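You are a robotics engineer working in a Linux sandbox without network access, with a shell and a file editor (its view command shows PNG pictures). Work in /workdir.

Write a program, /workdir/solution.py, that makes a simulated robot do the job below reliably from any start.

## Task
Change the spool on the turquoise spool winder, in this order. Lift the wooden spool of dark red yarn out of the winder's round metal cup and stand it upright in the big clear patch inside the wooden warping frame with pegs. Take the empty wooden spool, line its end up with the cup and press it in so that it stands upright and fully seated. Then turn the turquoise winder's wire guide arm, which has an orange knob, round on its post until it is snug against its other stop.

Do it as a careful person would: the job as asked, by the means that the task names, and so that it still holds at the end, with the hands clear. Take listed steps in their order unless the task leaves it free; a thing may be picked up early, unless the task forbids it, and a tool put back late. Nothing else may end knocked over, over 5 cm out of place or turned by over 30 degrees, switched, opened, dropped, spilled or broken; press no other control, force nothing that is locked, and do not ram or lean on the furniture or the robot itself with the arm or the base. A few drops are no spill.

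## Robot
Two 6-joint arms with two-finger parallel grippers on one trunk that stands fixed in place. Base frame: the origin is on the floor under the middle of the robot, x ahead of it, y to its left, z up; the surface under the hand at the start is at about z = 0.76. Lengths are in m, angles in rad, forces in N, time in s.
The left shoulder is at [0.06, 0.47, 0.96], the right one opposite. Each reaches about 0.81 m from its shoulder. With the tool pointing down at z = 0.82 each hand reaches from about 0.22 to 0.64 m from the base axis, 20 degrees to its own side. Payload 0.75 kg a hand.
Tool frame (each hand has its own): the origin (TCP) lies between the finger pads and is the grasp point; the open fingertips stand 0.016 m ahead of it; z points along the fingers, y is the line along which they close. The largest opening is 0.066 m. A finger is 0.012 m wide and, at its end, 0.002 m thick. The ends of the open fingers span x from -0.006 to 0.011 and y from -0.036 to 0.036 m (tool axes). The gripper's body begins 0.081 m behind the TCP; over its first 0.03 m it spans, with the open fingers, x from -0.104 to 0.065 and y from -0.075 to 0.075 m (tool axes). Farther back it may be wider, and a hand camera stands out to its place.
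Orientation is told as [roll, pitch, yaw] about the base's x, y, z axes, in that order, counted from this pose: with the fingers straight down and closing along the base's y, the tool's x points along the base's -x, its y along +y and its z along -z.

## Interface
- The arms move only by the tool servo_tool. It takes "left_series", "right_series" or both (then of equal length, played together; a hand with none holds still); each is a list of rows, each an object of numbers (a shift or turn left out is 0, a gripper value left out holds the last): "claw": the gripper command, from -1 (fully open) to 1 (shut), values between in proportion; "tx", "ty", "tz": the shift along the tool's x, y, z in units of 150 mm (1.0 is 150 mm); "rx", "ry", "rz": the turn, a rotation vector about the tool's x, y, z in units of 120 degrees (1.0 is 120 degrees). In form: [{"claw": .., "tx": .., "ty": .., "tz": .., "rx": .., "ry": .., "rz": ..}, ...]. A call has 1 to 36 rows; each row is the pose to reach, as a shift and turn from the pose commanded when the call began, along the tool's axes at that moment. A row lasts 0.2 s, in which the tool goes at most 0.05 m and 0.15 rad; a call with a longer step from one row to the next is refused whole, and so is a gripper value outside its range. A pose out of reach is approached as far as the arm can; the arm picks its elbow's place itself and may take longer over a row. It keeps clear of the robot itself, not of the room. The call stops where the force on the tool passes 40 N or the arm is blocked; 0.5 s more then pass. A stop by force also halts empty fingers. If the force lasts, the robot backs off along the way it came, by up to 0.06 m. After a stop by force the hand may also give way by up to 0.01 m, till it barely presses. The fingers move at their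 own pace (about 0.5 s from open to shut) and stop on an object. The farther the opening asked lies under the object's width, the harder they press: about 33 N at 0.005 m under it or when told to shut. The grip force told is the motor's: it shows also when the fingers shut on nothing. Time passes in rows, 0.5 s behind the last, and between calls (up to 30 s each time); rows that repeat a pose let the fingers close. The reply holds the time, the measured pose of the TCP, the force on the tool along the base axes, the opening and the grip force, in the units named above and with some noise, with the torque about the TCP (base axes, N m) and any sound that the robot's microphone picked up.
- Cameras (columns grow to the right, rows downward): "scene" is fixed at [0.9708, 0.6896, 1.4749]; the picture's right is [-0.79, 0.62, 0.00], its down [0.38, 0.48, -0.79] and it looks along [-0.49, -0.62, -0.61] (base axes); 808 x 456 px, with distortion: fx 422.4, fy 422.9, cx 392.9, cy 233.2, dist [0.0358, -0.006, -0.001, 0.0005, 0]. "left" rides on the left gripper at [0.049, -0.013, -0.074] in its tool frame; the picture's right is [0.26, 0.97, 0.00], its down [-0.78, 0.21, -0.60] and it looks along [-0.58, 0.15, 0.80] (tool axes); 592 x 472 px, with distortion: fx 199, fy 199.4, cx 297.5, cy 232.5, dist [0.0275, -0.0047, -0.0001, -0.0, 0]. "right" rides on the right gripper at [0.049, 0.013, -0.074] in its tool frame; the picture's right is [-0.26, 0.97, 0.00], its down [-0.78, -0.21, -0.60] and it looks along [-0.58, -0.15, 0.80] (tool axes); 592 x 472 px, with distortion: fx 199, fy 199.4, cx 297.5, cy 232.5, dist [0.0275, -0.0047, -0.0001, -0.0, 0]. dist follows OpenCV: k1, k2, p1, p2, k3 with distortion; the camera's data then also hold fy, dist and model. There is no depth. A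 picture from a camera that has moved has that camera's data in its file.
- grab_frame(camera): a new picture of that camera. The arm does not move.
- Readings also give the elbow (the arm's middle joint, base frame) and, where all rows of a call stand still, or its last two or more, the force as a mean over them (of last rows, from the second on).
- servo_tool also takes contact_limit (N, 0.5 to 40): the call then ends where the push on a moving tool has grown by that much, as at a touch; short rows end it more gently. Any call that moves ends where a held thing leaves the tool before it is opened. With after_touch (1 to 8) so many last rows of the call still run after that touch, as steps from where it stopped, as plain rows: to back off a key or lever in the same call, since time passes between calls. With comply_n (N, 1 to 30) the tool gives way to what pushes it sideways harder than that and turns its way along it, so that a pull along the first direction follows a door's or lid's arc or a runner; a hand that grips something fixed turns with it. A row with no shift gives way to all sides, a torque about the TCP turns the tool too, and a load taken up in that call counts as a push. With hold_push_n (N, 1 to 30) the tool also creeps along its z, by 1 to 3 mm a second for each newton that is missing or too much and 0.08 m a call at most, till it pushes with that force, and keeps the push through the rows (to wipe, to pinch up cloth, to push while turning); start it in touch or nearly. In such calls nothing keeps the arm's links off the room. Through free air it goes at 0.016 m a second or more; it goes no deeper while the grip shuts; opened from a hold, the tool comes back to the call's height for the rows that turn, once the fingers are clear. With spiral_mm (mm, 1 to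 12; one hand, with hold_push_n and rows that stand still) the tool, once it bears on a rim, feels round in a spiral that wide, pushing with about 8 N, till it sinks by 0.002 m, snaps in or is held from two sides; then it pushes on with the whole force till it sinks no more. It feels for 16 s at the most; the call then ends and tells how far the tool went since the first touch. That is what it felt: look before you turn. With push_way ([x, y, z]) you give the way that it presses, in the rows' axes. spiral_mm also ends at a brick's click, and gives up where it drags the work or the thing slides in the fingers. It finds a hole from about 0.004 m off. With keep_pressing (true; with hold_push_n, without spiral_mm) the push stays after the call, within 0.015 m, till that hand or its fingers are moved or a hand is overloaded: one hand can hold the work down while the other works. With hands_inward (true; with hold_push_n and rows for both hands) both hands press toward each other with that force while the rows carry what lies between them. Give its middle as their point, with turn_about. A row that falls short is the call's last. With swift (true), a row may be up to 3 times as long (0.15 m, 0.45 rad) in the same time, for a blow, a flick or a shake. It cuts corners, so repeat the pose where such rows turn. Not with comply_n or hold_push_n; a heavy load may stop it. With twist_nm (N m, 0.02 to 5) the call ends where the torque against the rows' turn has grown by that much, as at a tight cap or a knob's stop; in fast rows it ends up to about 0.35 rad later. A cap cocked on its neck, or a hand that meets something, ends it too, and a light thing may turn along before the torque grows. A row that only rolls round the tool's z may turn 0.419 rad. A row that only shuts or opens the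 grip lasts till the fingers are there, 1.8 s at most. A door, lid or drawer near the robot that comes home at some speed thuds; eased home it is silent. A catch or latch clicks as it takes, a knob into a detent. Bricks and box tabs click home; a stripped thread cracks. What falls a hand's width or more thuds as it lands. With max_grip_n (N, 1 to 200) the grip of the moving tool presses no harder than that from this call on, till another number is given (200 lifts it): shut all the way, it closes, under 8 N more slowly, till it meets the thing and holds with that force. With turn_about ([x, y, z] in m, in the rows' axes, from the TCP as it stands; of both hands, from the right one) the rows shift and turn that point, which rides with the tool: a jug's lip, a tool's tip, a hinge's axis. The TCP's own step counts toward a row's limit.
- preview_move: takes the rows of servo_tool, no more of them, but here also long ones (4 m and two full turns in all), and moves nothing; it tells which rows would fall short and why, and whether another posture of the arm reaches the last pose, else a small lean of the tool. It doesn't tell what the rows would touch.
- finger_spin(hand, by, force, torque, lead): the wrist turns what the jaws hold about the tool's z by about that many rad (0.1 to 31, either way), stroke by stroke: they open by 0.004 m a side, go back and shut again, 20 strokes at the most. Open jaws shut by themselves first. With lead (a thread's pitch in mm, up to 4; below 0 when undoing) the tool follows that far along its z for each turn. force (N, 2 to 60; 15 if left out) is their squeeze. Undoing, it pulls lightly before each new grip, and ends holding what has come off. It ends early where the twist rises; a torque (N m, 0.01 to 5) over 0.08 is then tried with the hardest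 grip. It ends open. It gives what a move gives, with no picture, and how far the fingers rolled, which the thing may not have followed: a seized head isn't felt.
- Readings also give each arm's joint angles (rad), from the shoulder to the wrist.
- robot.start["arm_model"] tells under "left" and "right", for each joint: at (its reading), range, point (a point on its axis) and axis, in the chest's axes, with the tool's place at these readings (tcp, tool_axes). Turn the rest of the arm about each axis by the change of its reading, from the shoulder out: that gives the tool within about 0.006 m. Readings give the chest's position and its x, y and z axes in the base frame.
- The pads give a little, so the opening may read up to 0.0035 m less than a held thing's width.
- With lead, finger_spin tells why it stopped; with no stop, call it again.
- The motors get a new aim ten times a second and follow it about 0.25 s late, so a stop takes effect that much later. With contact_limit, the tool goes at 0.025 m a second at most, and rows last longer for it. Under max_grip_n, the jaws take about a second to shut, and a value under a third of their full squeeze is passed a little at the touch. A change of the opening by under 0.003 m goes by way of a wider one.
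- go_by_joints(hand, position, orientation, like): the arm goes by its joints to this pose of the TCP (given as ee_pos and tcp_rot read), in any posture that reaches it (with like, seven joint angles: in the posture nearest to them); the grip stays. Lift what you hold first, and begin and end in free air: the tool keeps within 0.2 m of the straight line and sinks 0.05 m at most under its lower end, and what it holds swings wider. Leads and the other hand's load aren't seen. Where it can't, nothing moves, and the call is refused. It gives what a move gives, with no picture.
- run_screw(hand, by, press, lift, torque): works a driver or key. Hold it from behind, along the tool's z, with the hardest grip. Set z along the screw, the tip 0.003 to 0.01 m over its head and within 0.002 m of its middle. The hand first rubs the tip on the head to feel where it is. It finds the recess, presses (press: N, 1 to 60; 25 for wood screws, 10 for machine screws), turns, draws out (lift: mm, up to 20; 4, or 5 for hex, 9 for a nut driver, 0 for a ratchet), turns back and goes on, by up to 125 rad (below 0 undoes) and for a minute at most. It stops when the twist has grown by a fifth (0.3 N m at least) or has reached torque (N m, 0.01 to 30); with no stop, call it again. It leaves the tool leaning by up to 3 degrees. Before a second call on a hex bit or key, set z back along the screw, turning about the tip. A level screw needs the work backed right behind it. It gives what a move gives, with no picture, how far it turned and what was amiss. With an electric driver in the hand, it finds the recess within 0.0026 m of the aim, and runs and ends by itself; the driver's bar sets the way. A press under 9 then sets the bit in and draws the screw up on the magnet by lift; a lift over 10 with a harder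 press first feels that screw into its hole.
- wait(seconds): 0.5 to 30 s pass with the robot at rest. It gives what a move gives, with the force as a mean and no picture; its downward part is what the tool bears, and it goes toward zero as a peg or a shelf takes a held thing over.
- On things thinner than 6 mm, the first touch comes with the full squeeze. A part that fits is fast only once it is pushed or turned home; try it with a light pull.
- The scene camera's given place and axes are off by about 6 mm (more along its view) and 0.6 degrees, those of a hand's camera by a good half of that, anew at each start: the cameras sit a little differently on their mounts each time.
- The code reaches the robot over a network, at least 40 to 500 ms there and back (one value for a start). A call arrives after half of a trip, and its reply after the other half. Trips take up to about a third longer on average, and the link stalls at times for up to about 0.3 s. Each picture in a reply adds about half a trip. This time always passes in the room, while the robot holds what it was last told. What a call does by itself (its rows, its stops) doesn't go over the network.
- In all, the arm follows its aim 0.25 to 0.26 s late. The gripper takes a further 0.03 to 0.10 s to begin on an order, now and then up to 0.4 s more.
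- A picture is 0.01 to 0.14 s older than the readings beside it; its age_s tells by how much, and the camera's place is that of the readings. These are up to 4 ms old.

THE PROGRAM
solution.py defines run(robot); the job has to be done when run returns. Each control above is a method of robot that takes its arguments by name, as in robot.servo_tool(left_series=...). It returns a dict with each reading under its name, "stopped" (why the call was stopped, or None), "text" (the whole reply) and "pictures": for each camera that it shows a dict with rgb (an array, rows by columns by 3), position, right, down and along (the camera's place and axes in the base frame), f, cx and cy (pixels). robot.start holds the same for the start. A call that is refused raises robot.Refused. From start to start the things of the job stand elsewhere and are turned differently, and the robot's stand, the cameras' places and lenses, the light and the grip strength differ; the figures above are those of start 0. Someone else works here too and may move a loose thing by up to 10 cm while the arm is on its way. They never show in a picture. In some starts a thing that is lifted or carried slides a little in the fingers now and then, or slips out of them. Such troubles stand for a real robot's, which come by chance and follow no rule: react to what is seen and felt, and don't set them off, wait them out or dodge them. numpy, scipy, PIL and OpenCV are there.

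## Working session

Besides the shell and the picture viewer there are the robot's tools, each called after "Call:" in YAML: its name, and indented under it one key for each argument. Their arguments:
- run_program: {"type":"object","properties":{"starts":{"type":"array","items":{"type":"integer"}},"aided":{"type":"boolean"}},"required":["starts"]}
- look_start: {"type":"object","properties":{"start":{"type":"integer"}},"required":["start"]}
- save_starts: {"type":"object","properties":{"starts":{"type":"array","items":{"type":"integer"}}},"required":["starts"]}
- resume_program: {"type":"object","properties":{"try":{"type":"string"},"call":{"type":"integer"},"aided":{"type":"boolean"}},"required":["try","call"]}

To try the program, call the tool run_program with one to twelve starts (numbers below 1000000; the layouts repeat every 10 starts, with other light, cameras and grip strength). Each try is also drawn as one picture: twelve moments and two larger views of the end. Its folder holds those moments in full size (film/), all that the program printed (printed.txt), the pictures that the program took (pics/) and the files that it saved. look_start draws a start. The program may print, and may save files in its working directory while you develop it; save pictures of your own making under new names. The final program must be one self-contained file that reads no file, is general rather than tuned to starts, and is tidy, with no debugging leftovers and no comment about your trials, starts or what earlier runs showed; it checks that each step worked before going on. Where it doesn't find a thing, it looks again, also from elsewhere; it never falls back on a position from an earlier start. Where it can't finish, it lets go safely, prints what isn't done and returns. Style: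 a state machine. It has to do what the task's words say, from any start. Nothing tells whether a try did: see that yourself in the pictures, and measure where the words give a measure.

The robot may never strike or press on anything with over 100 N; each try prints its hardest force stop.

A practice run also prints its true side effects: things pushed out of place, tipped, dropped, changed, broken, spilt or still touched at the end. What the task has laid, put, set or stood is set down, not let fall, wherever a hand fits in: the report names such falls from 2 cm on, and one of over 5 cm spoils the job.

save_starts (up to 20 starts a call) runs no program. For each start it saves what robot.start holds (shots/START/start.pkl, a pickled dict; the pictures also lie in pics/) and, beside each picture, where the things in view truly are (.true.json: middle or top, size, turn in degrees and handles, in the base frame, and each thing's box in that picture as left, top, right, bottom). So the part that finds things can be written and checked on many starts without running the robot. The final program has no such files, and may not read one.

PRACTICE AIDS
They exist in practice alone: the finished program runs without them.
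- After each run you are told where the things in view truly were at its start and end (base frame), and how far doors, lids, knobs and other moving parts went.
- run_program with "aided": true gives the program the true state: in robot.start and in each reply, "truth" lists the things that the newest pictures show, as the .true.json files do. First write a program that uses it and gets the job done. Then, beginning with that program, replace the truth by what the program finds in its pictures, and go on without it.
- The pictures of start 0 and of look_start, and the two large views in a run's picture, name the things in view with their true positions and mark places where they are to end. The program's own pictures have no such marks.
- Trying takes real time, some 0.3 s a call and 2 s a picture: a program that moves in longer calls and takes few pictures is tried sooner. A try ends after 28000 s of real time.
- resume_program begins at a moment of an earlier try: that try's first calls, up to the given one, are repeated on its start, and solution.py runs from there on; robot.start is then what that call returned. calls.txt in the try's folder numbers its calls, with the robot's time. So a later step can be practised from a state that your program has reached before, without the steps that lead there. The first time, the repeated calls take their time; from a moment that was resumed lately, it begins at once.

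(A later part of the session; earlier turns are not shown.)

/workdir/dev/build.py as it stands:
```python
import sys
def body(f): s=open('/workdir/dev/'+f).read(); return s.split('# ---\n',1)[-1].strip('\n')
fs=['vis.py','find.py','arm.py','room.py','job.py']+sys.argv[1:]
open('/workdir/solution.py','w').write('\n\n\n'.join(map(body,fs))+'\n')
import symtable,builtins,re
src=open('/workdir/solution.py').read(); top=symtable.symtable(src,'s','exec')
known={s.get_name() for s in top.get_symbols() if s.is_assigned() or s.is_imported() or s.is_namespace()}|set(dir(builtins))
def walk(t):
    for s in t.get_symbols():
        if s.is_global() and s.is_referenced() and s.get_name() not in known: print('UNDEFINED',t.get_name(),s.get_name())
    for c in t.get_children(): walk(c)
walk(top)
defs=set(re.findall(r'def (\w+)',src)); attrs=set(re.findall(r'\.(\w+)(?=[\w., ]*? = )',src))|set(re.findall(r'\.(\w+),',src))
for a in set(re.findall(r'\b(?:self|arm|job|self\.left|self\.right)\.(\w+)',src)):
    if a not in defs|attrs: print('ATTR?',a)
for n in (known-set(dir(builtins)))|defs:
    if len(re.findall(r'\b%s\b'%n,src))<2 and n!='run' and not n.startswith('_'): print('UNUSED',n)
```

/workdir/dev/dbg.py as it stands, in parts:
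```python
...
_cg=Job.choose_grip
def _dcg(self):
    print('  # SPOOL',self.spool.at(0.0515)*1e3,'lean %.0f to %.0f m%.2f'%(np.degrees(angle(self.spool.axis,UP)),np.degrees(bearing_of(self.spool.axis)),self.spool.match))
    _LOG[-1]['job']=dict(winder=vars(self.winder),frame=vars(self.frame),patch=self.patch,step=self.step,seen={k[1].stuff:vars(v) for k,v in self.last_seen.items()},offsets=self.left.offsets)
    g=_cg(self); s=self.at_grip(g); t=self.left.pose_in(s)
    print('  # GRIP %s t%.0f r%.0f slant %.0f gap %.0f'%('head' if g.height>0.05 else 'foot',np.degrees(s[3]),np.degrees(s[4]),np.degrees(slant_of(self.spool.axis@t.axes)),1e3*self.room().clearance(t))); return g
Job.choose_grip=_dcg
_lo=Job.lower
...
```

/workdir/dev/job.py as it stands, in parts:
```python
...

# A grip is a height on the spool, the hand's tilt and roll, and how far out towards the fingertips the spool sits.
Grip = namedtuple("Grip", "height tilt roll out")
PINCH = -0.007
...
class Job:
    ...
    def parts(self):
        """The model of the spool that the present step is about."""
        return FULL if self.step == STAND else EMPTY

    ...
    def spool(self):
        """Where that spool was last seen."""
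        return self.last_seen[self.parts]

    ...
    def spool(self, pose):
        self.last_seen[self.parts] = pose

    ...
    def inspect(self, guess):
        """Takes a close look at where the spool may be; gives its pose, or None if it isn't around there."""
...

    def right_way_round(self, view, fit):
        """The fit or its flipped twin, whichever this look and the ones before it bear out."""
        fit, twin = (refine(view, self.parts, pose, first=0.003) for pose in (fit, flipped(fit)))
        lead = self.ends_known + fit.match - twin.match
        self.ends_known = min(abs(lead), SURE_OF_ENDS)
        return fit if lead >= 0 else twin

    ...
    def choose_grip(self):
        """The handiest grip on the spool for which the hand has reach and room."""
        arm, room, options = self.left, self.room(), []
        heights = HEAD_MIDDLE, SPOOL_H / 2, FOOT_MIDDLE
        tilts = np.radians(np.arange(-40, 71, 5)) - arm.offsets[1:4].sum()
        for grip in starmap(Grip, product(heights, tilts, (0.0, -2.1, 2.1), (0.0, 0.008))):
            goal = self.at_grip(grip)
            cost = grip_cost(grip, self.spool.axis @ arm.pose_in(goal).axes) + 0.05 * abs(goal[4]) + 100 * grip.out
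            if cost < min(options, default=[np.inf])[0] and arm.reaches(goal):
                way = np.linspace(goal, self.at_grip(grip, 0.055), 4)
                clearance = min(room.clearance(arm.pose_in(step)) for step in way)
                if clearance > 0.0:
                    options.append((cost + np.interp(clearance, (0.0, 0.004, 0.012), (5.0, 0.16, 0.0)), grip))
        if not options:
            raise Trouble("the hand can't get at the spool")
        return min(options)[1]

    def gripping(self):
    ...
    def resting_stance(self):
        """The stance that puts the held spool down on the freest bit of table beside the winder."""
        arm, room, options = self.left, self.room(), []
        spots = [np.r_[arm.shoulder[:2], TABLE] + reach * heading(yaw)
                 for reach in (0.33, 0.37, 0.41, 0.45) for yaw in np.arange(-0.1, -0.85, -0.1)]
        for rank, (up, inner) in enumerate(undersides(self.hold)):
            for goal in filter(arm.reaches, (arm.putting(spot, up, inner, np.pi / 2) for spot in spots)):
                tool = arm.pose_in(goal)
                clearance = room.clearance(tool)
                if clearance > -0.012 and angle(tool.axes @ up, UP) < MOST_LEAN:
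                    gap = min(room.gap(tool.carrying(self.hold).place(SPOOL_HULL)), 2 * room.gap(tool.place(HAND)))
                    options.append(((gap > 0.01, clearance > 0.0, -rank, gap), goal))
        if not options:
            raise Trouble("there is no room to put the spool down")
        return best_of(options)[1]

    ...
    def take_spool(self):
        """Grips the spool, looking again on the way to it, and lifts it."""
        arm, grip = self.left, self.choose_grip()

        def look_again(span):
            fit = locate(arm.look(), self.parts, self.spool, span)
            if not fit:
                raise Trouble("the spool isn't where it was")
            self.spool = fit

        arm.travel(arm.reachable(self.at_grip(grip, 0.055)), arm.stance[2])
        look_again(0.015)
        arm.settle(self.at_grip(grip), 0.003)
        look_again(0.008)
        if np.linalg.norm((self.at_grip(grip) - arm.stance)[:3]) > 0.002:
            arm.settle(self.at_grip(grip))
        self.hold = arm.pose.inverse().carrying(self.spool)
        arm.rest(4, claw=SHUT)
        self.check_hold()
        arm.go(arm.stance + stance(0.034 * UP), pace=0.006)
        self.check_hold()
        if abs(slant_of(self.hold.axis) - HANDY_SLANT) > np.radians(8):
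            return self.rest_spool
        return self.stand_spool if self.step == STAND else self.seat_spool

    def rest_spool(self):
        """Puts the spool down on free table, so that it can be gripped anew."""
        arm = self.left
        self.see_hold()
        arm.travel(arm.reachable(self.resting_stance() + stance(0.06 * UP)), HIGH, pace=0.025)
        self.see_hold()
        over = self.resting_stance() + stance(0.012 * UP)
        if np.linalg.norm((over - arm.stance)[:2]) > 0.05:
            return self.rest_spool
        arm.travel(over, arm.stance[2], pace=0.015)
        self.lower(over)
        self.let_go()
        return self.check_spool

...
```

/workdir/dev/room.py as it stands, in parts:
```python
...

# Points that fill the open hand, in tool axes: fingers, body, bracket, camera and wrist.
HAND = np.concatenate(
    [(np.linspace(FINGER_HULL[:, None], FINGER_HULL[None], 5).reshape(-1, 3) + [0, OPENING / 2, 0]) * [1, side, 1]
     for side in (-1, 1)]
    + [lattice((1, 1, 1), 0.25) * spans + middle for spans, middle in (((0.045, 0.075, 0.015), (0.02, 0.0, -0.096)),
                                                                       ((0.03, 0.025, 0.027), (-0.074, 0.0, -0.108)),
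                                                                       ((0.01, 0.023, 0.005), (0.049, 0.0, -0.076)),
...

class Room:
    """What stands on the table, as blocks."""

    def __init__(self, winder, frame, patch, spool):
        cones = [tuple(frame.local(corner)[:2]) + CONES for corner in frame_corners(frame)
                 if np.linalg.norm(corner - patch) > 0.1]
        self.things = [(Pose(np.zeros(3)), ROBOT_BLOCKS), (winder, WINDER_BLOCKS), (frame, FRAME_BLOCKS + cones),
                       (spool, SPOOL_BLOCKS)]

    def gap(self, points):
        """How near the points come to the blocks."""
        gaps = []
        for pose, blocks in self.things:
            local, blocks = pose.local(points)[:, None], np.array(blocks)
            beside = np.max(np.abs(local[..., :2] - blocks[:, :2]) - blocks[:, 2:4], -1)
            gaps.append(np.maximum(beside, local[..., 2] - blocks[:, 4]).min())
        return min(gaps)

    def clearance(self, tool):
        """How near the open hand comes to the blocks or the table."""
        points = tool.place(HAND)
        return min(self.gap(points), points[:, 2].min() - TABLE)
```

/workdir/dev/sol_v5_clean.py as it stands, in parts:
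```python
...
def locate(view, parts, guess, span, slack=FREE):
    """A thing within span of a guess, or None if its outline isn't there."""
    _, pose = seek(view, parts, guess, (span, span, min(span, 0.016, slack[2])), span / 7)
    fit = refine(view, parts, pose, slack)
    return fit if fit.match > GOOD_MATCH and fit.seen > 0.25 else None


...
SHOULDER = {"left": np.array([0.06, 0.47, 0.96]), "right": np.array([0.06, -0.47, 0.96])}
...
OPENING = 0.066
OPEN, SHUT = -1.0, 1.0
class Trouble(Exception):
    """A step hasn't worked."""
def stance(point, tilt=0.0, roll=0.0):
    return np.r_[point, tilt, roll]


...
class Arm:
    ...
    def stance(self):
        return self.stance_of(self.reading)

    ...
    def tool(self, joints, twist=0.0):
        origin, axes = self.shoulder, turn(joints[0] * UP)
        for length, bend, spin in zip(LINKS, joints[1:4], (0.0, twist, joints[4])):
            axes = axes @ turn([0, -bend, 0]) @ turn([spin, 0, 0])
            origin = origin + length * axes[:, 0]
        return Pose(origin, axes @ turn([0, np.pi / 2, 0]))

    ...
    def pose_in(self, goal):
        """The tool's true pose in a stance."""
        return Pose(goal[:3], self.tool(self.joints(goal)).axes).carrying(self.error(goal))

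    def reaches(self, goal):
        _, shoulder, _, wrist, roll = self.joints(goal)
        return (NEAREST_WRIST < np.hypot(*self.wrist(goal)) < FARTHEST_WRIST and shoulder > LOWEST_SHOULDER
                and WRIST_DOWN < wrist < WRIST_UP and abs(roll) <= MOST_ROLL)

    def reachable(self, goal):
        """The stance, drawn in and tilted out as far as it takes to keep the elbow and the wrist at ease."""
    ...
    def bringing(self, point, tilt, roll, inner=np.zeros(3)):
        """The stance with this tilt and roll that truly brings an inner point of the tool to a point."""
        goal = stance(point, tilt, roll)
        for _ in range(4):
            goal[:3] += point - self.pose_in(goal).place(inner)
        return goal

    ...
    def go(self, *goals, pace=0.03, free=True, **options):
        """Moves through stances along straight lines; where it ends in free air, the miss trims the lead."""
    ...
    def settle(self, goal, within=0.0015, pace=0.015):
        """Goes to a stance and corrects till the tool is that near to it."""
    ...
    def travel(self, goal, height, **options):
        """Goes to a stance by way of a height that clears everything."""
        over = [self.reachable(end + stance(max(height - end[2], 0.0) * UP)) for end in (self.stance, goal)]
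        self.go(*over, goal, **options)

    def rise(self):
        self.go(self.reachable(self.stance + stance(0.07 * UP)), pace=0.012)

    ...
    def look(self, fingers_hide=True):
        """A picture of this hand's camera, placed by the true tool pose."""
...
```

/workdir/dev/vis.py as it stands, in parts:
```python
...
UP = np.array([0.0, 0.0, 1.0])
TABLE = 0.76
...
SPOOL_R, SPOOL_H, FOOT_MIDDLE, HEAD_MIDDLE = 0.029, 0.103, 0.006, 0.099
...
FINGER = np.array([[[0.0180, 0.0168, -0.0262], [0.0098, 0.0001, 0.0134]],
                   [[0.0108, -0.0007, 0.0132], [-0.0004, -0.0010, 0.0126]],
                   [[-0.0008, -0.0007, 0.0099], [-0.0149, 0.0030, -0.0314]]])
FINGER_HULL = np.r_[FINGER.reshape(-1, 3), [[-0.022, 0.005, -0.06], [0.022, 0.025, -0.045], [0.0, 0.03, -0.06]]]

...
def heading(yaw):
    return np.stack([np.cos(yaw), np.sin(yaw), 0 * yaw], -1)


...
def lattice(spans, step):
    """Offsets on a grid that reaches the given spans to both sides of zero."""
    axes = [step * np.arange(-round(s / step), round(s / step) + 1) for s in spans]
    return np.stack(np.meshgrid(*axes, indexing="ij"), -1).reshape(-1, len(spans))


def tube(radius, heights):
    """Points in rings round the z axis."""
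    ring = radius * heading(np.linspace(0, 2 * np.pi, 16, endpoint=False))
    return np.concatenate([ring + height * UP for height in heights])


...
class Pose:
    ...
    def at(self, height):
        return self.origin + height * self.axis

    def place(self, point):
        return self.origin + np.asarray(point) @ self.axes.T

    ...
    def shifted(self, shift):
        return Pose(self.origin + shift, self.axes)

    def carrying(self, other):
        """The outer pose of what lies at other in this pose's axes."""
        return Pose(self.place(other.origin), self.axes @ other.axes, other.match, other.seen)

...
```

Call:
run_program:
  starts: [301,302,303,304,305,306,307,308,309,310]

```text
start 301: the program ran to its end; ended at 213 s after 93 calls; force stops 0; side effects: none; picture: runs/026_start301/film.png
truly, at the start (base frame, m): full spool middle [0.43, -0.08, 0.887], turned -90.0 degrees; space inside the warping board top [0.7, 0.32, 0.76], turned -90.0 degrees; empty spool middle [0.319, 0.22, 0.811], turned -79.0 degrees; spool winder chuck top [0.43, -0.08, 0.836], turned -90.0 degrees; spool winder guide arm middle [0.405, -0.185, 0.89], turned to 0.0 degrees (shut 0.0, open 75.0); spool winder run key middle [0.32, -0.12, 0.824], slid to -0.0 (shut 0.0, open 0.002); counter zero key middle [0.32, -0.055, 0.824], slid to -0.0 (shut 0.0, open 0.002); spool winder chuck middle [0.43, -0.08, 0.835], turned to -0.0 degrees (shut 0.0, open 360.0); spool winder middle [0.39, -0.05, 0.808], turned -90.0 degrees; spool winder cord middle [0.429, -0.358, 0.769]; taut yarn hank middle [0.576, 0.2, 0.813], turned -90.0 degrees
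truly, at the end (base frame, m): full spool middle [0.712, 0.319, 0.812], turned -48.0 degrees; space inside the warping board top [0.7, 0.32, 0.76], turned -90.0 degrees; empty spool middle [0.429, -0.081, 0.887], turned -91.0 degrees; spool winder chuck top [0.43, -0.08, 0.836], turned -90.0 degrees; spool winder guide arm middle [0.386, -0.161, 0.89], turned to 75.0 degrees (shut 0.0, open 75.0); spool winder cord middle [0.429, -0.358, 0.769]; spool winder plug middle [0.573, -0.42, 0.78], turned -88.0 degrees
truly, parts that move: spool winder guide arm turns from 0 (shut) to 75 (open) degrees: 0 at the start, 0 to 75 on the way, 75 at the end; spool winder run key slides from 0 (shut) to 2 (open) mm: -0 at the start, -0 to -0 on the way, -0 at the end; counter zero key slides from 0 (shut) to 2 (open) mm: -0 at the start, -0 to -0 on the way, -0 at the end; spool winder chuck turns from 0 (shut) to 360 (open) degrees: -0 at the start, -0.8 to 0.9 on the way, -0.8 at the end
Done.

start 302: the program ran to its end; ended at 209 s after 92 calls; force stops 0; side effects: none; picture: runs/026_start302/film.png
truly, at the start (base frame, m): full spool middle [0.43, -0.08, 0.887], turned -90.0 degrees; space inside the warping board top [0.7, 0.32, 0.76], turned -90.0 degrees; empty spool middle [0.319, 0.213, 0.811], turned 26.0 degrees; spool winder chuck top [0.43, -0.08, 0.836], turned -90.0 degrees; spool winder guide arm middle [0.405, -0.185, 0.89], turned to 0.0 degrees (shut 0.0, open 75.0); spool winder run key middle [0.32, -0.12, 0.824], slid to -0.0 (shut 0.0, open 0.002); counter zero key middle [0.32, -0.055, 0.824], slid to -0.0 (shut 0.0, open 0.002); spool winder chuck middle [0.43, -0.08, 0.835], turned to -0.0 degrees (shut 0.0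, open 360.0); spool winder middle [0.39, -0.05, 0.808], turned -90.0 degrees; spool winder cord middle [0.429, -0.358, 0.769]; taut yarn hank middle [0.576, 0.2, 0.813], turned -90.0 degrees
truly, at the end (base frame, m): full spool middle [0.711, 0.32, 0.812], turned -47.0 degrees; empty spool middle [0.43, -0.081, 0.887], turned 15.0 degrees; spool winder chuck top [0.43, -0.08, 0.836], turned -90.0 degrees; spool winder guide arm middle [0.387, -0.161, 0.89], turned to 75.0 degrees (shut 0.0, open 75.0); spool winder cord middle [0.429, -0.358, 0.769]; spool winder plug middle [0.573, -0.42, 0.78], turned -88.0 degrees
truly, parts that move: spool winder guide arm turns from 0 (shut) to 75 (open) degrees: 0 at the start, 0 to 75 on the way, 75 at the end; spool winder run key slides from 0 (shut) to 2 (open) mm: -0 at the start, -0 to -0 on the way, -0 at the end; counter zero key slides from 0 (shut) to 2 (open) mm: -0 at the start, -0 to -0 on the way, -0 at the end; spool winder chuck turns from 0 (shut) to 360 (open) degrees: -0 at the start, -0 to 1.1 on the way, 1 at the end
Done.

start 303: the program ran to its end; ended at 192 s after 90 calls; force stops 0; side effects: none; picture: runs/026_start303/film.png
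truly, at the start (base frame, m): full spool middle [0.43, -0.08, 0.887], turned -90.0 degrees; space inside the warping board top [0.7, 0.32, 0.76], turned -90.0 degrees; empty spool middle [0.385, 0.16, 0.811], turned 101.0 degrees; spool winder chuck top [0.43, -0.08, 0.836], turned -90.0 degrees; spool winder guide arm middle [0.405, -0.185, 0.89], turned to 0.0 degrees (shut 0.0, open 75.0); spool winder run key middle [0.32, -0.12, 0.824], slid to -0.0 (shut 0.0, open 0.002); counter zero key middle [0.32, -0.055, 0.824], slid to -0.0 (shut 0.0, open 0.002); spool winder chuck middle [0.43, -0.08, 0.835], turned to -0.0 degrees (shut 0.0, open 360.0); spool winder middle [0.39, -0.05, 0.808], turned -90.0 degrees; spool winder cord middle [0.429, -0.358, 0.769]; taut yarn hank middle [0.576, 0.2, 0.813], turned -90.0 degrees
truly, at the end (base frame, m): full spool middle [0.708, 0.32, 0.812], turned -52.0 degrees; empty spool middle [0.43, -0.08, 0.887], turned 87.0 degrees; spool winder chuck top [0.43, -0.08, 0.836], turned -90.0 degrees; spool winder guide arm middle [0.387, -0.161, 0.89], turned to 75.0 degrees (shut 0.0, open 75.0); spool winder cord middle [0.429, -0.358, 0.769]; spool winder plug middle [0.573, -0.42, 0.78], turned -88.0 degrees
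truly, parts that move: spool winder guide arm turns from 0 (shut) to 75 (open) degrees: 0 at the start, 0 to 75 on the way, 75 at the end; spool winder run key slides from 0 (shut) to 2 (open) mm: -0 at the start, -0 to -0 on the way, -0 at the end; counter zero key slides from 0 (shut) to 2 (open) mm: -0 at the start, -0 to -0 on the way, -0 at the end; spool winder chuck turns from 0 (shut) to 360 (open) degrees: -0 at the start, -0 to 2.9 on the way, 1.2 at the end
Done.

start 304: the program ran to its end; ended at 198 s after 97 calls; force stops 0; side effects: none; picture: runs/026_start304/film.png
truly, at the start (base frame, m): full spool middle [0.43, -0.08, 0.887], turned -90.0 degrees; space inside the warping board top [0.7, 0.32, 0.76], turned -90.0 degrees; empty spool middle [0.39, 0.313, 0.811], turned 140.0 degrees; spool winder chuck top [0.43, -0.08, 0.836], turned -90.0 degrees; spool winder guide arm middle [0.405, -0.185, 0.89], turned to 0.0 degrees (shut 0.0, open 75.0); spool winder run key middle [0.32, -0.12, 0.824], slid to -0.0 (shut 0.0, open 0.002); counter zero key middle [0.32, -0.055, 0.824], slid to -0.0 (shut 0.0, open 0.002); spool winder chuck middle [0.43, -0.08, 0.835], turned to -0.0 degrees (shut 0.0, open 360.0); spool winder middle [0.39, -0.05, 0.808], turned -90.0 degrees; spool winder cord middle [0.429, -0.358, 0.769]; taut yarn hank middle [0.576, 0.2, 0.813], turned -90.0 degrees
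truly, at the end (base frame, m): full spool middle [0.712, 0.319, 0.812], turned -47.0 degrees; empty spool middle [0.43, -0.081, 0.887], turned 108.0 degrees; spool winder chuck top [0.43, -0.08, 0.836], turned -90.0 degrees; spool winder guide arm middle [0.386, -0.161, 0.89], turned to 75.0 degrees (shut 0.0, open 75.0); spool winder cord middle [0.429, -0.358, 0.769]; spool winder plug middle [0.573, -0.42, 0.78], turned -88.0 degrees
truly, parts that move: spool winder guide arm turns from 0 (shut) to 75 (open) degrees: 0 at the start, 0 to 75 on the way, 75 at the end; spool winder run key slides from 0 (shut) to 2 (open) mm: -0 at the start, -0 to -0 on the way, -0 at the end; counter zero key slides from 0 (shut) to 2 (open) mm: -0 at the start, -0 to -0 on the way, -0 at the end; spool winder chuck turns from 0 (shut) to 360 (open) degrees: -0 at the start, -0 to 3.3 on the way, 3.3 at the end
Done.

start 305: the program ran to its end; ended at 233 s after 97 calls; force stops 0; side effects: none; picture: runs/026_start305/film.png
truly, at the start (base frame, m): full spool middle [0.48, -0.03, 0.887], turned -90.0 degrees; space inside the warping board top [0.75, 0.37, 0.76], turned -90.0 degrees; empty spool middle [0.506, 0.367, 0.811], turned -13.0 degrees; spool winder chuck top [0.48, -0.03, 0.836], turned -90.0 degrees; spool winder guide arm middle [0.455, -0.135, 0.89], turned to 0.0 degrees (shut 0.0, open 75.0); spool winder run key middle [0.37, -0.07, 0.824], slid to -0.0 (shut 0.0, open 0.002); counter zero key middle [0.37, -0.005, 0.824], slid to -0.0 (shut 0.0, open 0.002); spool winder chuck middle [0.48, -0.03, 0.835], turned to -0.0 degrees (shut 0.0, open 360.0); spool winder middle [0.44, 0.0, 0.808], turned -90.0 degrees; spool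 winder cord middle [0.479, -0.308, 0.769]; taut yarn hank middle [0.626, 0.25, 0.813], turned -90.0 degrees
truly, at the end (base frame, m): full spool middle [0.762, 0.37, 0.812], turned -47.0 degrees; space inside the warping board top [0.75, 0.37, 0.76], turned -90.0 degrees; empty spool middle [0.481, -0.031, 0.887], turned -50.0 degrees; spool winder chuck top [0.48, -0.03, 0.836], turned -90.0 degrees; spool winder guide arm middle [0.437, -0.111, 0.89], turned to 75.0 degrees (shut 0.0, open 75.0); spool winder cord middle [0.479, -0.308, 0.769]
truly, parts that move: spool winder guide arm turns from 0 (shut) to 75 (open) degrees: 0 at the start, 0 to 75 on the way, 75 at the end; spool winder run key slides from 0 (shut) to 2 (open) mm: -0 at the start, -0 to -0 on the way, -0 at the end; counter zero key slides from 0 (shut) to 2 (open) mm: -0 at the start, -0 to -0 on the way, -0 at the end; spool winder chuck turns from 0 (shut) to 360 (open) degrees: -0 at the start, -2.3 to 1.8 on the way, 1.4 at the end
Done.

start 306: the program ran to its end; ended at 206 s after 98 calls; force stops 0; side effects: none; picture: runs/026_start306/film.png
truly, at the start (base frame, m): full spool middle [0.48, -0.08, 0.887], turned -90.0 degrees; space inside the warping board top [0.75, 0.32, 0.76], turned -90.0 degrees; empty spool middle [0.428, 0.179, 0.811], turned -137.0 degrees; spool winder chuck top [0.48, -0.08, 0.836], turned -90.0 degrees; spool winder guide arm middle [0.455, -0.185, 0.89], turned to 0.0 degrees (shut 0.0, open 75.0); spool winder run key middle [0.37, -0.12, 0.824], slid to -0.0 (shut 0.0, open 0.002); counter zero key middle [0.37, -0.055, 0.824], slid to -0.0 (shut 0.0, open 0.002); spool winder chuck middle [0.48, -0.08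, 0.835], turned to -0.0 degrees (shut 0.0, open 360.0); spool winder middle [0.44, -0.05, 0.808], turned -90.0 degrees; spool winder cord middle [0.479, -0.358, 0.769]; taut yarn hank middle [0.626, 0.2, 0.813], turned -90.0 degrees
truly, at the end (base frame, m): full spool middle [0.758, 0.323, 0.812], turned -49.0 degrees; space inside the warping board top [0.75, 0.32, 0.76], turned -90.0 degrees; empty spool middle [0.481, -0.079, 0.887], turned -153.0 degrees; spool winder chuck top [0.48, -0.08, 0.836], turned -90.0 degrees; spool winder guide arm middle [0.436, -0.161, 0.89], turned to 75.0 degrees (shut 0.0, open 75.0); spool winder cord middle [0.479, -0.358, 0.769]
truly, parts that move: spool winder guide arm turns from 0 (shut) to 75 (open) degrees: 0 at the start, 0 to 75 on the way, 75 at the end; spool winder run key slides from 0 (shut) to 2 (open) mm: -0 at the start, -0 to -0 on the way, -0 at the end; counter zero key slides from 0 (shut) to 2 (open) mm: -0 at the start, -0 to -0 on the way, -0 at the end; spool winder chuck turns from 0 (shut) to 360 (open) degrees: -0 at the start, -3.1 to -0 on the way, -3 at the end
Done.

start 307: the program ran to its end; ended at 221 s after 92 calls; force stops 0; side effects: none; picture: runs/026_start307/film.png
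truly, at the start (base frame, m): full spool middle [0.43, -0.13, 0.887], turned -90.0 degrees; space inside the warping board top [0.7, 0.27, 0.76], turned -90.0 degrees; empty spool middle [0.387, 0.219, 0.811], turned -34.0 degrees; spool winder chuck top [0.43, -0.13, 0.836], turned -90.0 degrees; spool winder guide arm middle [0.405, -0.235, 0.89], turned to 0.0 degrees (shut 0.0, open 75.0); spool winder run key middle [0.32, -0.17, 0.824], slid to -0.0 (shut 0.0, open 0.002); counter zero key middle [0.32, -0.105, 0.824], slid to -0.0 (shut 0.0, open 0.002); spool winder chuck middle [0.43, -0.13, 0.835], turned to -0.0 degrees (shut 0.0, open 360.0); spool winder middle [0.39, -0.1, 0.808], turned -90.0 degrees; taut yarn hank middle [0.576, 0.15, 0.813], turned -90.0 degrees; spool winder cord middle [0.429, -0.408, 0.769]
truly, at the end (base frame, m): full spool middle [0.71, 0.272, 0.812], turned -49.0 degrees; empty spool middle [0.429, -0.129, 0.887], turned -55.0 degrees; spool winder chuck top [0.43, -0.13, 0.836], turned -90.0 degrees; spool winder guide arm middle [0.387, -0.211, 0.89], turned to 75.0 degrees (shut 0.0, open 75.0); spool winder cord middle [0.429, -0.408, 0.769]; spool winder plug middle [0.573, -0.47, 0.78], turned -88.0 degrees; spool winder run key middle [0.32, -0.17, 0.824], slid to -0.0 (shut 0.0, open 0.002)
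truly, parts that move: spool winder guide arm turns from 0 (shut) to 75 (open) degrees: 0 at the start, 0 to 75 on the way, 75 at the end; spool winder run key slides from 0 (shut) to 2 (open) mm: -0 at the start, -0 to -0 on the way, -0 at the end; counter zero key slides from 0 (shut) to 2 (open) mm: -0 at the start, -0 to -0 on the way, -0 at the end; spool winder chuck turns from 0 (shut) to 360 (open) degrees: -0 at the start, -0 to 2.8 on the way, 2.8 at the end
Done.

start 308: the program ran to its end; ended at 198 s after 96 calls; force stops 0; side effects: none; picture: runs/026_start308/film.png
truly, at the start (base frame, m): full spool middle [0.43, -0.13, 0.887], turned -90.0 degrees; space inside the warping board top [0.7, 0.27, 0.76], turned -90.0 degrees; empty spool middle [0.374, 0.156, 0.811], turned 177.0 degrees; spool winder chuck top [0.43, -0.13, 0.836], turned -90.0 degrees; spool winder guide arm middle [0.405, -0.235, 0.89], turned to 0.0 degrees (shut 0.0, open 75.0); spool winder run key middle [0.32, -0.17, 0.824], slid to -0.0 (shut 0.0, open 0.002); counter zero key middle [0.32, -0.105, 0.824], slid to -0.0 (shut 0.0, open 0.002); spool winder chuck middle [0.43, -0.13, 0.835], turned to -0.0 degrees (shut 0.0, open 360.0); spool winder middle [0.39, -0.1, 0.808], turned -90.0 degrees; taut yarn hank middle [0.576, 0.15, 0.813], turned -90.0 degrees; spool winder cord middle [0.429, -0.408, 0.769]
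truly, at the end (base frame, m): full spool middle [0.71, 0.272, 0.812], turned -48.0 degrees; empty spool middle [0.431, -0.13, 0.887], turned 161.0 degrees; spool winder chuck top [0.43, -0.13, 0.836], turned -90.0 degrees; spool winder guide arm middle [0.387, -0.211, 0.89], turned to 75.0 degrees (shut 0.0, open 75.0); spool winder cord middle [0.429, -0.408, 0.769]; spool winder plug middle [0.573, -0.47, 0.78], turned -88.0 degrees; spool winder run key middle [0.32, -0.17, 0.824], slid to -0.0 (shut 0.0, open 0.002)
truly, parts that move: spool winder guide arm turns from 0 (shut) to 75 (open) degrees: 0 at the start, 0 to 75 on the way, 75 at the end; spool winder run key slides from 0 (shut) to 2 (open) mm: -0 at the start, -0 to -0 on the way, -0 at the end; counter zero key slides from 0 (shut) to 2 (open) mm: -0 at the start, -0 to -0 on the way, -0 at the end; spool winder chuck turns from 0 (shut) to 360 (open) degrees: -0 at the start, -1.7 to -0 on the way, -1.4 at the end
Done.

start 309: the program ran to its end; ended at 195 s after 93 calls; force stops 0; side effects: none; picture: runs/026_start309/film.png
truly, at the start (base frame, m): full spool middle [0.43, -0.03, 0.887], turned -90.0 degrees; space inside the warping board top [0.7, 0.37, 0.76], turned -90.0 degrees; empty spool middle [0.289, 0.23, 0.811], turned 59.0 degrees; spool winder chuck top [0.43, -0.03, 0.836], turned -90.0 degrees; spool winder guide arm middle [0.405, -0.135, 0.89], turned to 0.0 degrees (shut 0.0, open 75.0); counter zero key middle [0.32, -0.005, 0.824], slid to -0.0 (shut 0.0, open 0.002); spool winder run key middle [0.32, -0.07, 0.824], slid to -0.0 (shut 0.0, open 0.002); spool winder chuck middle [0.43, -0.03, 0.835], turned to -0.0 degrees (shut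 0.0, open 360.0); spool winder middle [0.39, 0.0, 0.808], turned -90.0 degrees; taut yarn hank middle [0.576, 0.25, 0.813], turned -90.0 degrees; spool winder cord middle [0.429, -0.308, 0.769]
truly, at the end (base frame, m): full spool middle [0.712, 0.371, 0.812], turned -46.0 degrees; empty spool middle [0.432, -0.03, 0.887], turned 52.0 degrees; spool winder chuck top [0.43, -0.03, 0.836], turned -90.0 degrees; spool winder guide arm middle [0.387, -0.111, 0.89], turned to 75.0 degrees (shut 0.0, open 75.0); spool winder cord middle [0.429, -0.308, 0.769]; spool winder plug middle [0.573, -0.37, 0.78], turned -88.0 degrees
truly, parts that move: spool winder guide arm turns from 0 (shut) to 75 (open) degrees: 0 at the start, 0 to 75 on the way, 75 at the end; counter zero key slides from 0 (shut) to 2 (open) mm: -0 at the start, -0 to -0 on the way, -0 at the end; spool winder run key slides from 0 (shut) to 2 (open) mm: -0 at the start, -0 to -0 on the way, -0 at the end; spool winder chuck turns from 0 (shut) to 360 (open) degrees: -0 at the start, -1.9 to 0.8 on the way, -1.9 at the end
Done.

start 310: the program ran to its end; ended at 105 s after 41 calls; force stops 0; side effects: full spool tipped; full spool was dropped, not set down; full spool was not pressed home; picture: runs/026_start310/film.png
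truly, at the start (base frame, m): full spool middle [0.48, -0.08, 0.887], turned -90.0 degrees; space inside the warping board top [0.75, 0.32, 0.76], turned -90.0 degrees; empty spool middle [0.391, 0.205, 0.811], turned -180.0 degrees; spool winder chuck top [0.48, -0.08, 0.836], turned -90.0 degrees; spool winder guide arm middle [0.455, -0.185, 0.89], turned to 0.0 degrees (shut 0.0, open 75.0); counter zero key middle [0.37, -0.055, 0.824], slid to -0.0 (shut 0.0, open 0.002); spool winder run key middle [0.37, -0.12, 0.824], slid to -0.0 (shut 0.0, open 0.002); spool winder middle [0.44, -0.05, 0.808], turned -90.0 degrees; spool winder chuck middle [0.48, -0.08, 0.835], turned to -0.0 degrees (shut 0.0, open 360.0)
truly, at the end (base frame, m): full spool middle [0.577, 0.019, 0.816], turned 12.0 degrees; space inside the warping board top [0.75, 0.32, 0.76], turned -90.0 degrees; empty spool middle [0.391, 0.205, 0.811], turned -180.0 degrees; spool winder chuck top [0.48, -0.08, 0.836], turned -90.0 degrees; spool winder guide arm middle [0.455, -0.185, 0.89], turned to 0.0 degrees (shut 0.0, open 75.0); spool winder cord middle [0.479, -0.358, 0.769]
truly, parts that move: spool winder guide arm turns from 0 (shut) to 75 (open) degrees: 0 at the start, 0 to 0 on the way, 0 at the end; counter zero key slides from 0 (shut) to 2 (open) mm: -0 at the start, -0 to -0 on the way, -0 at the end; spool winder run key slides from 0 (shut) to 2 (open) mm: -0 at the start, -0 to -0 on the way, -0 at the end; spool winder chuck turns from 0 (shut) to 360 (open) degrees: -0 at the start, -0 to 5.6 on the way, 5.6 at the end
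stand_spool: stopped in row 9 (left hand): the held thing left the tool; the commanded pose is now the measured one
take_spool: the hand can't get at the spool
take_spool: the hand can't get at the spool
take_spool: the hand can't get at the spool
take_spool: the hand can't get at the spool
Not done: stand the red spool in the frame; seat the empty spool in the cup; swing the guide arm to its other stop
```

View /workdir/runs/026_start310/film.png

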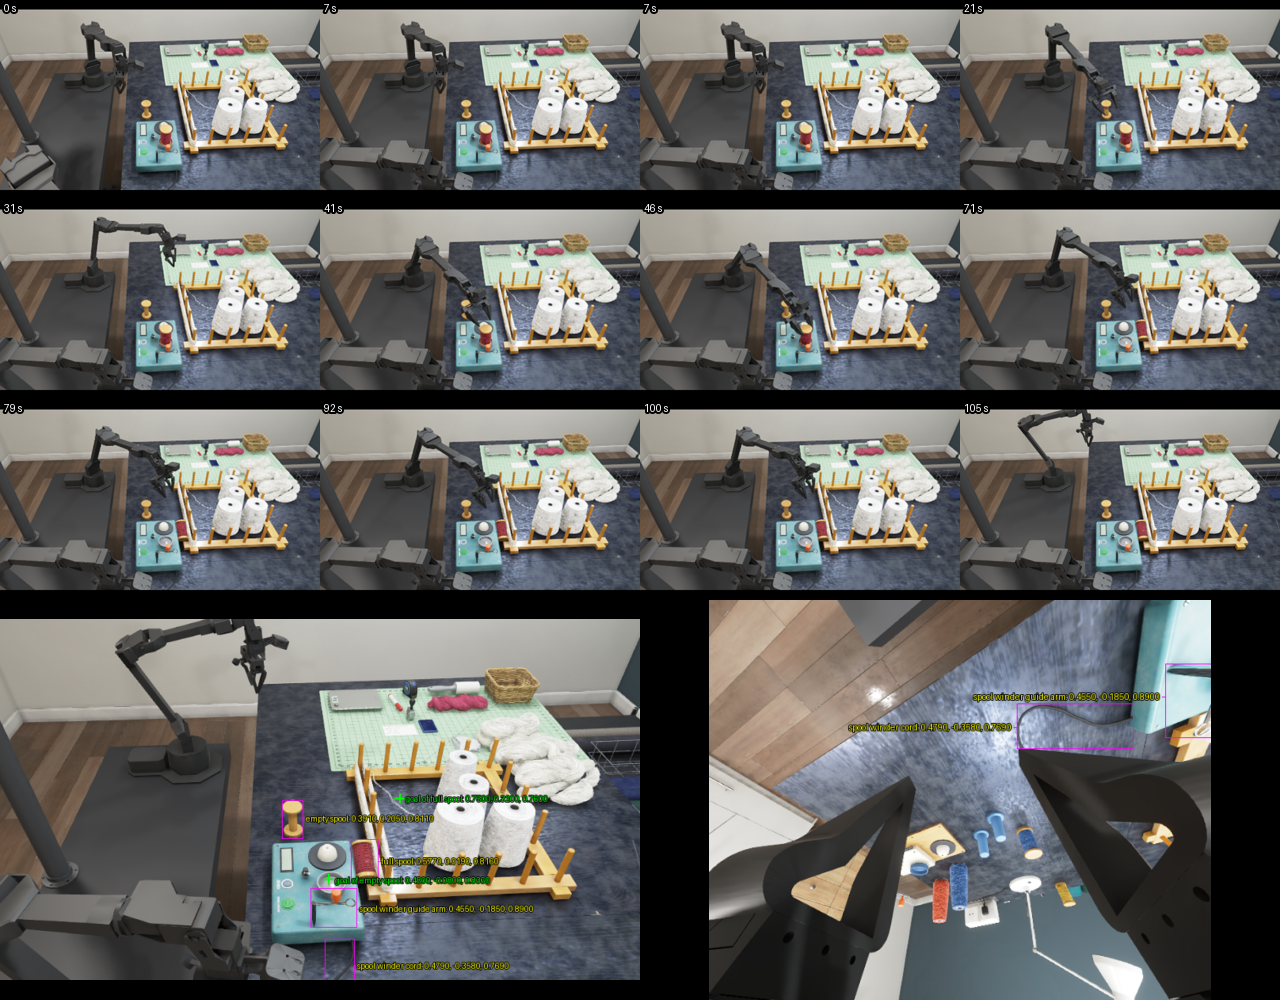

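```bash
cd /workdir/runs/026_start310; ls . pics film; cut -c1-150 calls.txt
```

```text
.:
calls.txt
film
film.png
pics
printed.txt
solution.py

film:
00_0s.png
01_7s.png
02_7s.png
03_21s.png
04_31s.png
05_41s.png
06_46s.png
07_71s.png
08_79s.png
09_92s.png
10_100s.png
11_105s.png

pics:
000_left.json
000_left.png
000_right.json
000_right.png
000_scene.json
000_scene.png
003_scene.json
003_scene.png
004_scene.json
004_scene.png
005_scene.json
005_scene.png
009_left.json
009_left.png
012_left.json
012_left.png
014_left.json
014_left.png
017_left.json
017_left.png
020_left.json
020_left.png
023_left.json
023_left.png
025_left.json
025_left.png
027_left.json
027_left.png
030_left.json
030_left.png
035_left.json
035_left.png
038_left.json
038_left.png
043_left.json
043_left.png
049_left.json
049_left.png
1 1.0 s go_by_joints
2 4.6 s servo_tool
3 4.8 s grab_frame
4 6.5 s grab_frame
5 7.2 s grab_frame
6 11.2 s go_by_joints
7 15.4 s servo_tool
8 15.6 s grab_frame
9 21.2 s servo_tool
10 21.4 s grab_frame
11 25.4 s servo_tool
12 25.5 s grab_frame
13 30.7 s servo_tool
14 30.8 s grab_frame
15 36.1 s servo_tool
16 36.3 s grab_frame
17 41.1 s servo_tool
18 41.3 s grab_frame
19 44.1 s servo_tool
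20 44.2 s grab_frame
21 46.0 s servo_tool
22 46.1 s grab_frame
23 49.3 s servo_tool
24 49.5 s grab_frame
25 52.1 s servo_tool
26 53.0 s go_by_joints
27 56.2 s servo_tool
28 56.4 s grab_frame
29 71.1 s servo_tool
30 71.3 s grab_frame
31 75.9 s servo_tool
32 78.8 s servo_tool
33 81.4 s servo_tool
34 81.6 s grab_frame
35 86.2 s servo_tool
36 89.1 s servo_tool
37 92.0 s servo_tool
38 92.1 s grab_frame
39 96.8 s servo_tool
40 99.6 s servo_tool
41 105.1 s servo_tool
```

```bash
cd /workdir/dev; export OMP_NUM_THREADS=1; python3 build.py dbg.py; python3 - <<'E'
import cv2,numpy as np
d='/workdir/runs/026_start310/pics/'
ims=[cv2.imread(d+n+'_left.png')[0:330,90:530] for n in ('025','027','030','035','038','049')]
cv2.imwrite('/tmp/z.png',np.vstack([np.hstack(ims[:3]),np.hstack(ims[3:])]))
E
```

```text
ATTR? _goal
```

View /tmp/z.png

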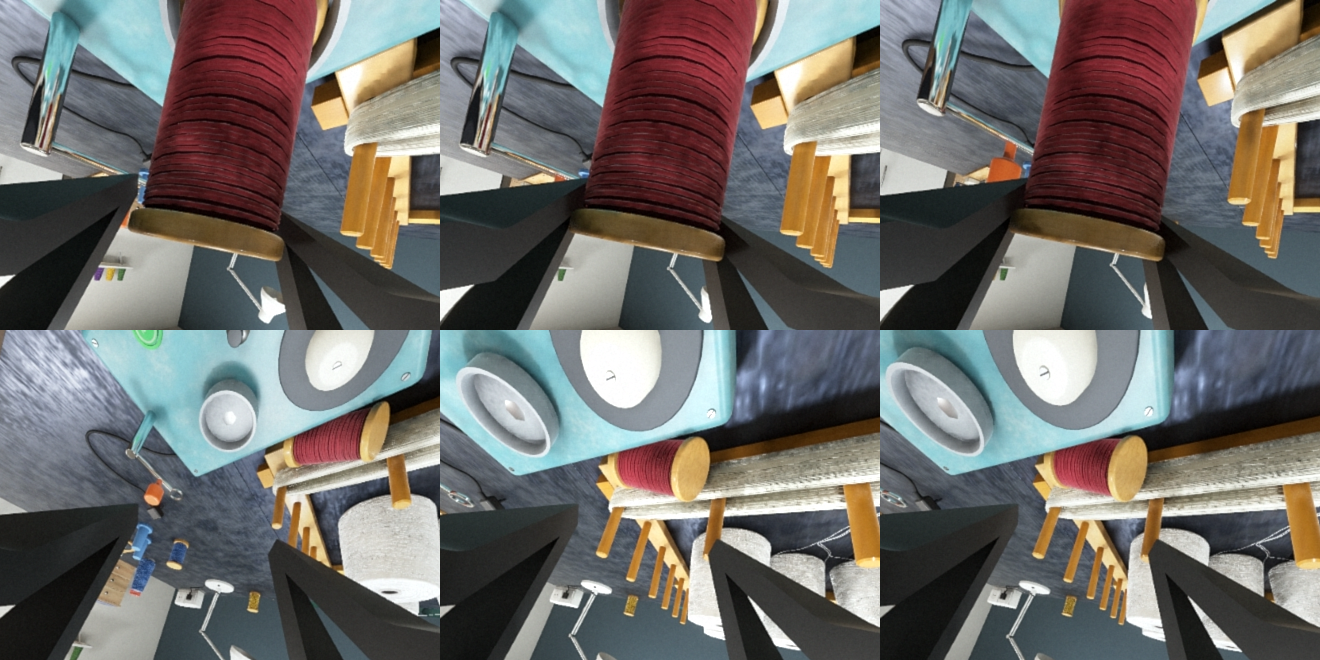

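Call:
run_program:
  starts: [310]
  aided: true

```text
start 310: the program ran to its end; ended at 198 s after 92 calls; force stops 0; side effects: none; picture: runs/027_start310/film.png
truly, at the start (base frame, m): full spool middle [0.48, -0.08, 0.887], turned -90.0 degrees; space inside the warping board top [0.75, 0.32, 0.76], turned -90.0 degrees; empty spool middle [0.391, 0.205, 0.811], turned -180.0 degrees; spool winder chuck top [0.48, -0.08, 0.836], turned -90.0 degrees; spool winder guide arm middle [0.455, -0.185, 0.89], turned to 0.0 degrees (shut 0.0, open 75.0); counter zero key middle [0.37, -0.055, 0.824], slid to -0.0 (shut 0.0, open 0.002); spool winder run key middle [0.37, -0.12, 0.824], slid to -0.0 (shut 0.0, open 0.002); spool winder middle [0.44, -0.05, 0.808], turned -90.0 degrees; spool winder chuck middle [0.48, -0.08, 0.835], turned to -0.0 degrees (shut 0.0, open 360.0)
truly, at the end (base frame, m): full spool middle [0.762, 0.321, 0.812], turned -49.0 degrees; space inside the warping board top [0.75, 0.32, 0.76], turned -90.0 degrees; empty spool middle [0.48, -0.078, 0.887], turned 161.0 degrees; spool winder chuck top [0.48, -0.08, 0.836], turned -90.0 degrees; spool winder guide arm middle [0.437, -0.161, 0.89], turned to 75.0 degrees (shut 0.0, open 75.0); spool winder cord middle [0.479, -0.358, 0.769]
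truly, parts that move: spool winder guide arm turns from 0 (shut) to 75 (open) degrees: 0 at the start, 0 to 75 on the way, 75 at the end; counter zero key slides from 0 (shut) to 2 (open) mm: -0 at the start, -0 to -0 on the way, -0 at the end; spool winder run key slides from 0 (shut) to 2 (open) mm: -0 at the start, -0 to -0 on the way, -0 at the end; spool winder chuck turns from 0 (shut) to 360 (open) degrees: -0 at the start, -0.7 to 2.9 on the way, 2.9 at the end
Done.
```

```bash
cd /workdir/dev; export OMP_NUM_THREADS=1; for f in vis find arm room job; do cp $f.py ${f}_v5.py; done
python3 - <<'E'
def sub(f,a,b):
    s=open(f).read(); assert s.count(a)==1,(f,a,s.count(a)); open(f,'w').write(s.replace(a,b))
s=open('room.py').read()
a=s.index('# Points that fill the open hand'); b=s.index('class Room')
s=s[:a]+'''# Boxes that make up the hand behind its fingers, as half sizes and middle in tool axes.
HAND_BOXES = (((0.045, 0.075, 0.015), (0.02, 0.0, -0.096)),  # body
              ((0.03, 0.025, 0.027), (-0.074, 0.0, -0.108)),  # bracket
              ((0.01, 0.023, 0.005), (0.049, 0.0, -0.076)),  # camera
              ((0.03, 0.03, 0.06), (0.0, 0.0, -0.18)))  # wrist


def hand_points(width):
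    """Points that fill the hand at an opening, in tool axes."""
    finger = np.linspace(FINGER_HULL[:, None], FINGER_HULL[None], 5).reshape(-1, 3) + [0, width / 2, 0]
    boxes = [lattice((1, 1, 1), 0.25) * spans + middle for spans, middle in HAND_BOXES]
    return np.concatenate([finger, finger * [1, -1, 1]] + boxes)


OPEN_HAND, SHUT_HAND = hand_points(OPENING), hand_points(0.0)
SPOOL_HULL = tube(SPOOL_R, np.linspace(0, SPOOL_H, 5))


'''+s[b:]
open('room.py','w').write(s)
sub('room.py','''    def clearance(self, tool):
        """How near the open hand comes to the blocks or the table."""
        points = tool.place(HAND)''','''    def clearance(self, tool, hand=OPEN_HAND):
        """How near the hand comes to the blocks or the table."""
        points = tool.place(hand)''')
sub('job.py','2 * room.gap(tool.place(HAND)))','2 * room.gap(tool.place(OPEN_HAND)))')
sub('job.py','''                    gap = min(room.gap(tool.carrying(self.hold).place(SPOOL_HULL)), 2 * room.gap(tool.place(OPEN_HAND)))
''','''                    spool, hand = tool.carrying(self.hold).place(SPOOL_HULL), tool.place(OPEN_HAND)
                    gap = min(room.gap(spool), 2 * room.gap(hand))
''')
sub('job.py','''        spots = [np.r_[arm.shoulder[:2], TABLE] + reach * heading(yaw)
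                 for reach in (0.33, 0.37, 0.41, 0.45) for yaw in np.arange(-0.1, -0.85, -0.1)]
''','')
sub('job.py','for spot in spots)):\n                tool','for spot in HANDY_SPOTS)):\n                tool')
sub('job.py','''
# A grip is a height''','''
# Places on the table where the left hand can take a spool at any tilt.
HANDY_SPOTS = np.array([np.r_[SHOULDER["left"][:2], TABLE] + reach * heading(yaw)
                        for reach in (0.33, 0.37, 0.41, 0.45) for yaw in np.arange(-0.1, -0.85, -0.1)])

# A grip is a height''')
sub('job.py','''"""The handiest grip on the spool for which the hand has reach and room."""''','''"""The handiest grip on the spool for which the hand has reach and room, or None."""''')
sub('job.py','''        if not options:
            raise Trouble("the hand can't get at the spool")
        return min(options)[1]
''','''        return min(options)[1] if options else None

    def choose_drag(self, pull):
        """The stances that lead the shut fingertips from the top of the lying spool along a pull."""
        arm, room = self.left, self.room()
        top = self.spool.at(SPOOL_H / 2) + self.parts[1].radius * UP
        for tilt in np.radians(np.arange(20, 66, 5)) if abs(self.spool.axis[2]) < 0.5 else ():
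            way = [arm.bringing(point, tilt, 0.0, FINGERTIP) for point in np.linspace(top, top + pull, 6)]
            if all(arm.reaches(goal) and room.clearance(arm.pose_in(goal), SHUT_HAND) > 0.0 for goal in way):
                return way
        raise Trouble("the hand can't get at the spool")
''')
sub('job.py','''        arm, grip = self.left, self.choose_grip()

        def look_again(span):
            fit = locate(arm.look(), self.parts, self.spool, span)
            if not fit:
                raise Trouble("the spool isn't where it was")
            self.spool = fit

''','''        arm, grip = self.left, self.choose_grip()
        if grip is None:
            return self.drag_spool
''')
sub('job.py','        look_again(0.015)','        self.look_again(0.015)')
sub('job.py','        look_again(0.008)','        self.look_again(0.008)')
sub('job.py','''    def right_way_round(self''','''    def look_again(self, span):
        """Sees anew where the spool is, as the hand comes nearer."""
        fit = locate(self.left.look(), self.parts, self.spool, span)
        if not fit:
            raise Trouble("the spool isn't where it was")
        self.spool = fit

    def right_way_round(self''')
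sub('job.py','''    def rest_spool(self):''','''    def drag_spool(self):
        """Draws a spool that the fingers can't get round out along its axis, by pressing their tips on it."""
        arm, pull = self.left, 0.11 * self.spool.axis * [1, 1, 0]
        pull *= np.sign(pull @ (HANDY_SPOTS.mean(0) - self.spool.at(SPOOL_H / 2)))
        arm.travel(arm.reachable(self.choose_drag(pull)[0] + stance(0.04 * UP)), arm.stance[2], claw=SHUT)
        self.look_again(0.015)
        start, way = self.spool, self.choose_drag(pull)
        arm.settle(way[0] + stance(0.008 * UP), 0.002)
        arm.go(*(goal - stance(0.015 * UP) for goal in way), pace=0.008, free=False)
        arm.rise()
        self.spool = self.inspect(start.shifted(pull)) or start.shifted(pull)
        if np.linalg.norm(self.spool.at(SPOOL_H / 2) - start.at(SPOOL_H / 2)) < 0.02:
            raise Trouble("the spool doesn't come along")
        return self.check_spool

    def rest_spool(self):''')
sub('vis.py','FINGER_HULL = ','FINGERTIP = FINGER[0, 1]\nFINGER_HULL = ')
sub('dbg.py',"g=_cg(self); s=","g=_cg(self)\n    if g is None: print('  # GRIP none'); return g\n    s=")
E
cat k5.py | head -30; grep "CAL left" /workdir/runs/027*/trace.txt
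```

```text
from cal import *
from job import *
import job as J
def mkjob(run,k):
    d=[e['job'] for e in loadlog(run) if 'job' in e][k]
    class R: start=pickle.load(open('/workdir/shots/0/start.pkl','rb'))
    j=Job(R); P_=lambda v:Pose(v['origin'],v['axes'])
    j.winder,j.frame,j.patch,j.step=P_(d['winder']),P_(d['frame']),d['patch'],d['step']
    j.last_seen={FULL:P_(d['seen']['yarn']),EMPTY:P_(d['seen']['wood'])}; j.left.offsets=d['offsets']; return j
if __name__=='__main__':
    j=mkjob('15.31',1); arm=j.left; room=j.room()
    for h in (HEAD_MIDDLE,0.05,FOOT_MIDDLE):
        for r in (0,-2.1,2.1):
            s=''
            for t in range(-30,41,10):
                g=Grip(h,np.radians(t)-arm.offsets[1:4].sum(),r); goal=j.at_grip(g); tool=arm.pose_in(goal); pts=tool.place(HAND); gs=[]
                for th in list(room.things):
                    r2=j.room(); r2.things=[th]; gs.append(r2.gap(pts))
                s+=' t%d s%.0f %s%s%.0f|'%(t,np.degrees(slant_of(j.spool.axis@tool.axes)),'' if arm.reaches(goal) else 'X','RWFS'[np.argmin(gs)],min(gs)*1e3)
            print(h,'r%.0f'%np.degrees(goal[4]),s)
CAL left [0. 0. 0.5 1.6 -4.1 -3.8] mount [-1.6 1. 4. ] -> [476.7 -91.1 836. ] yaw -0.9 miss 0.4 0.88 0.89 0.87
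```

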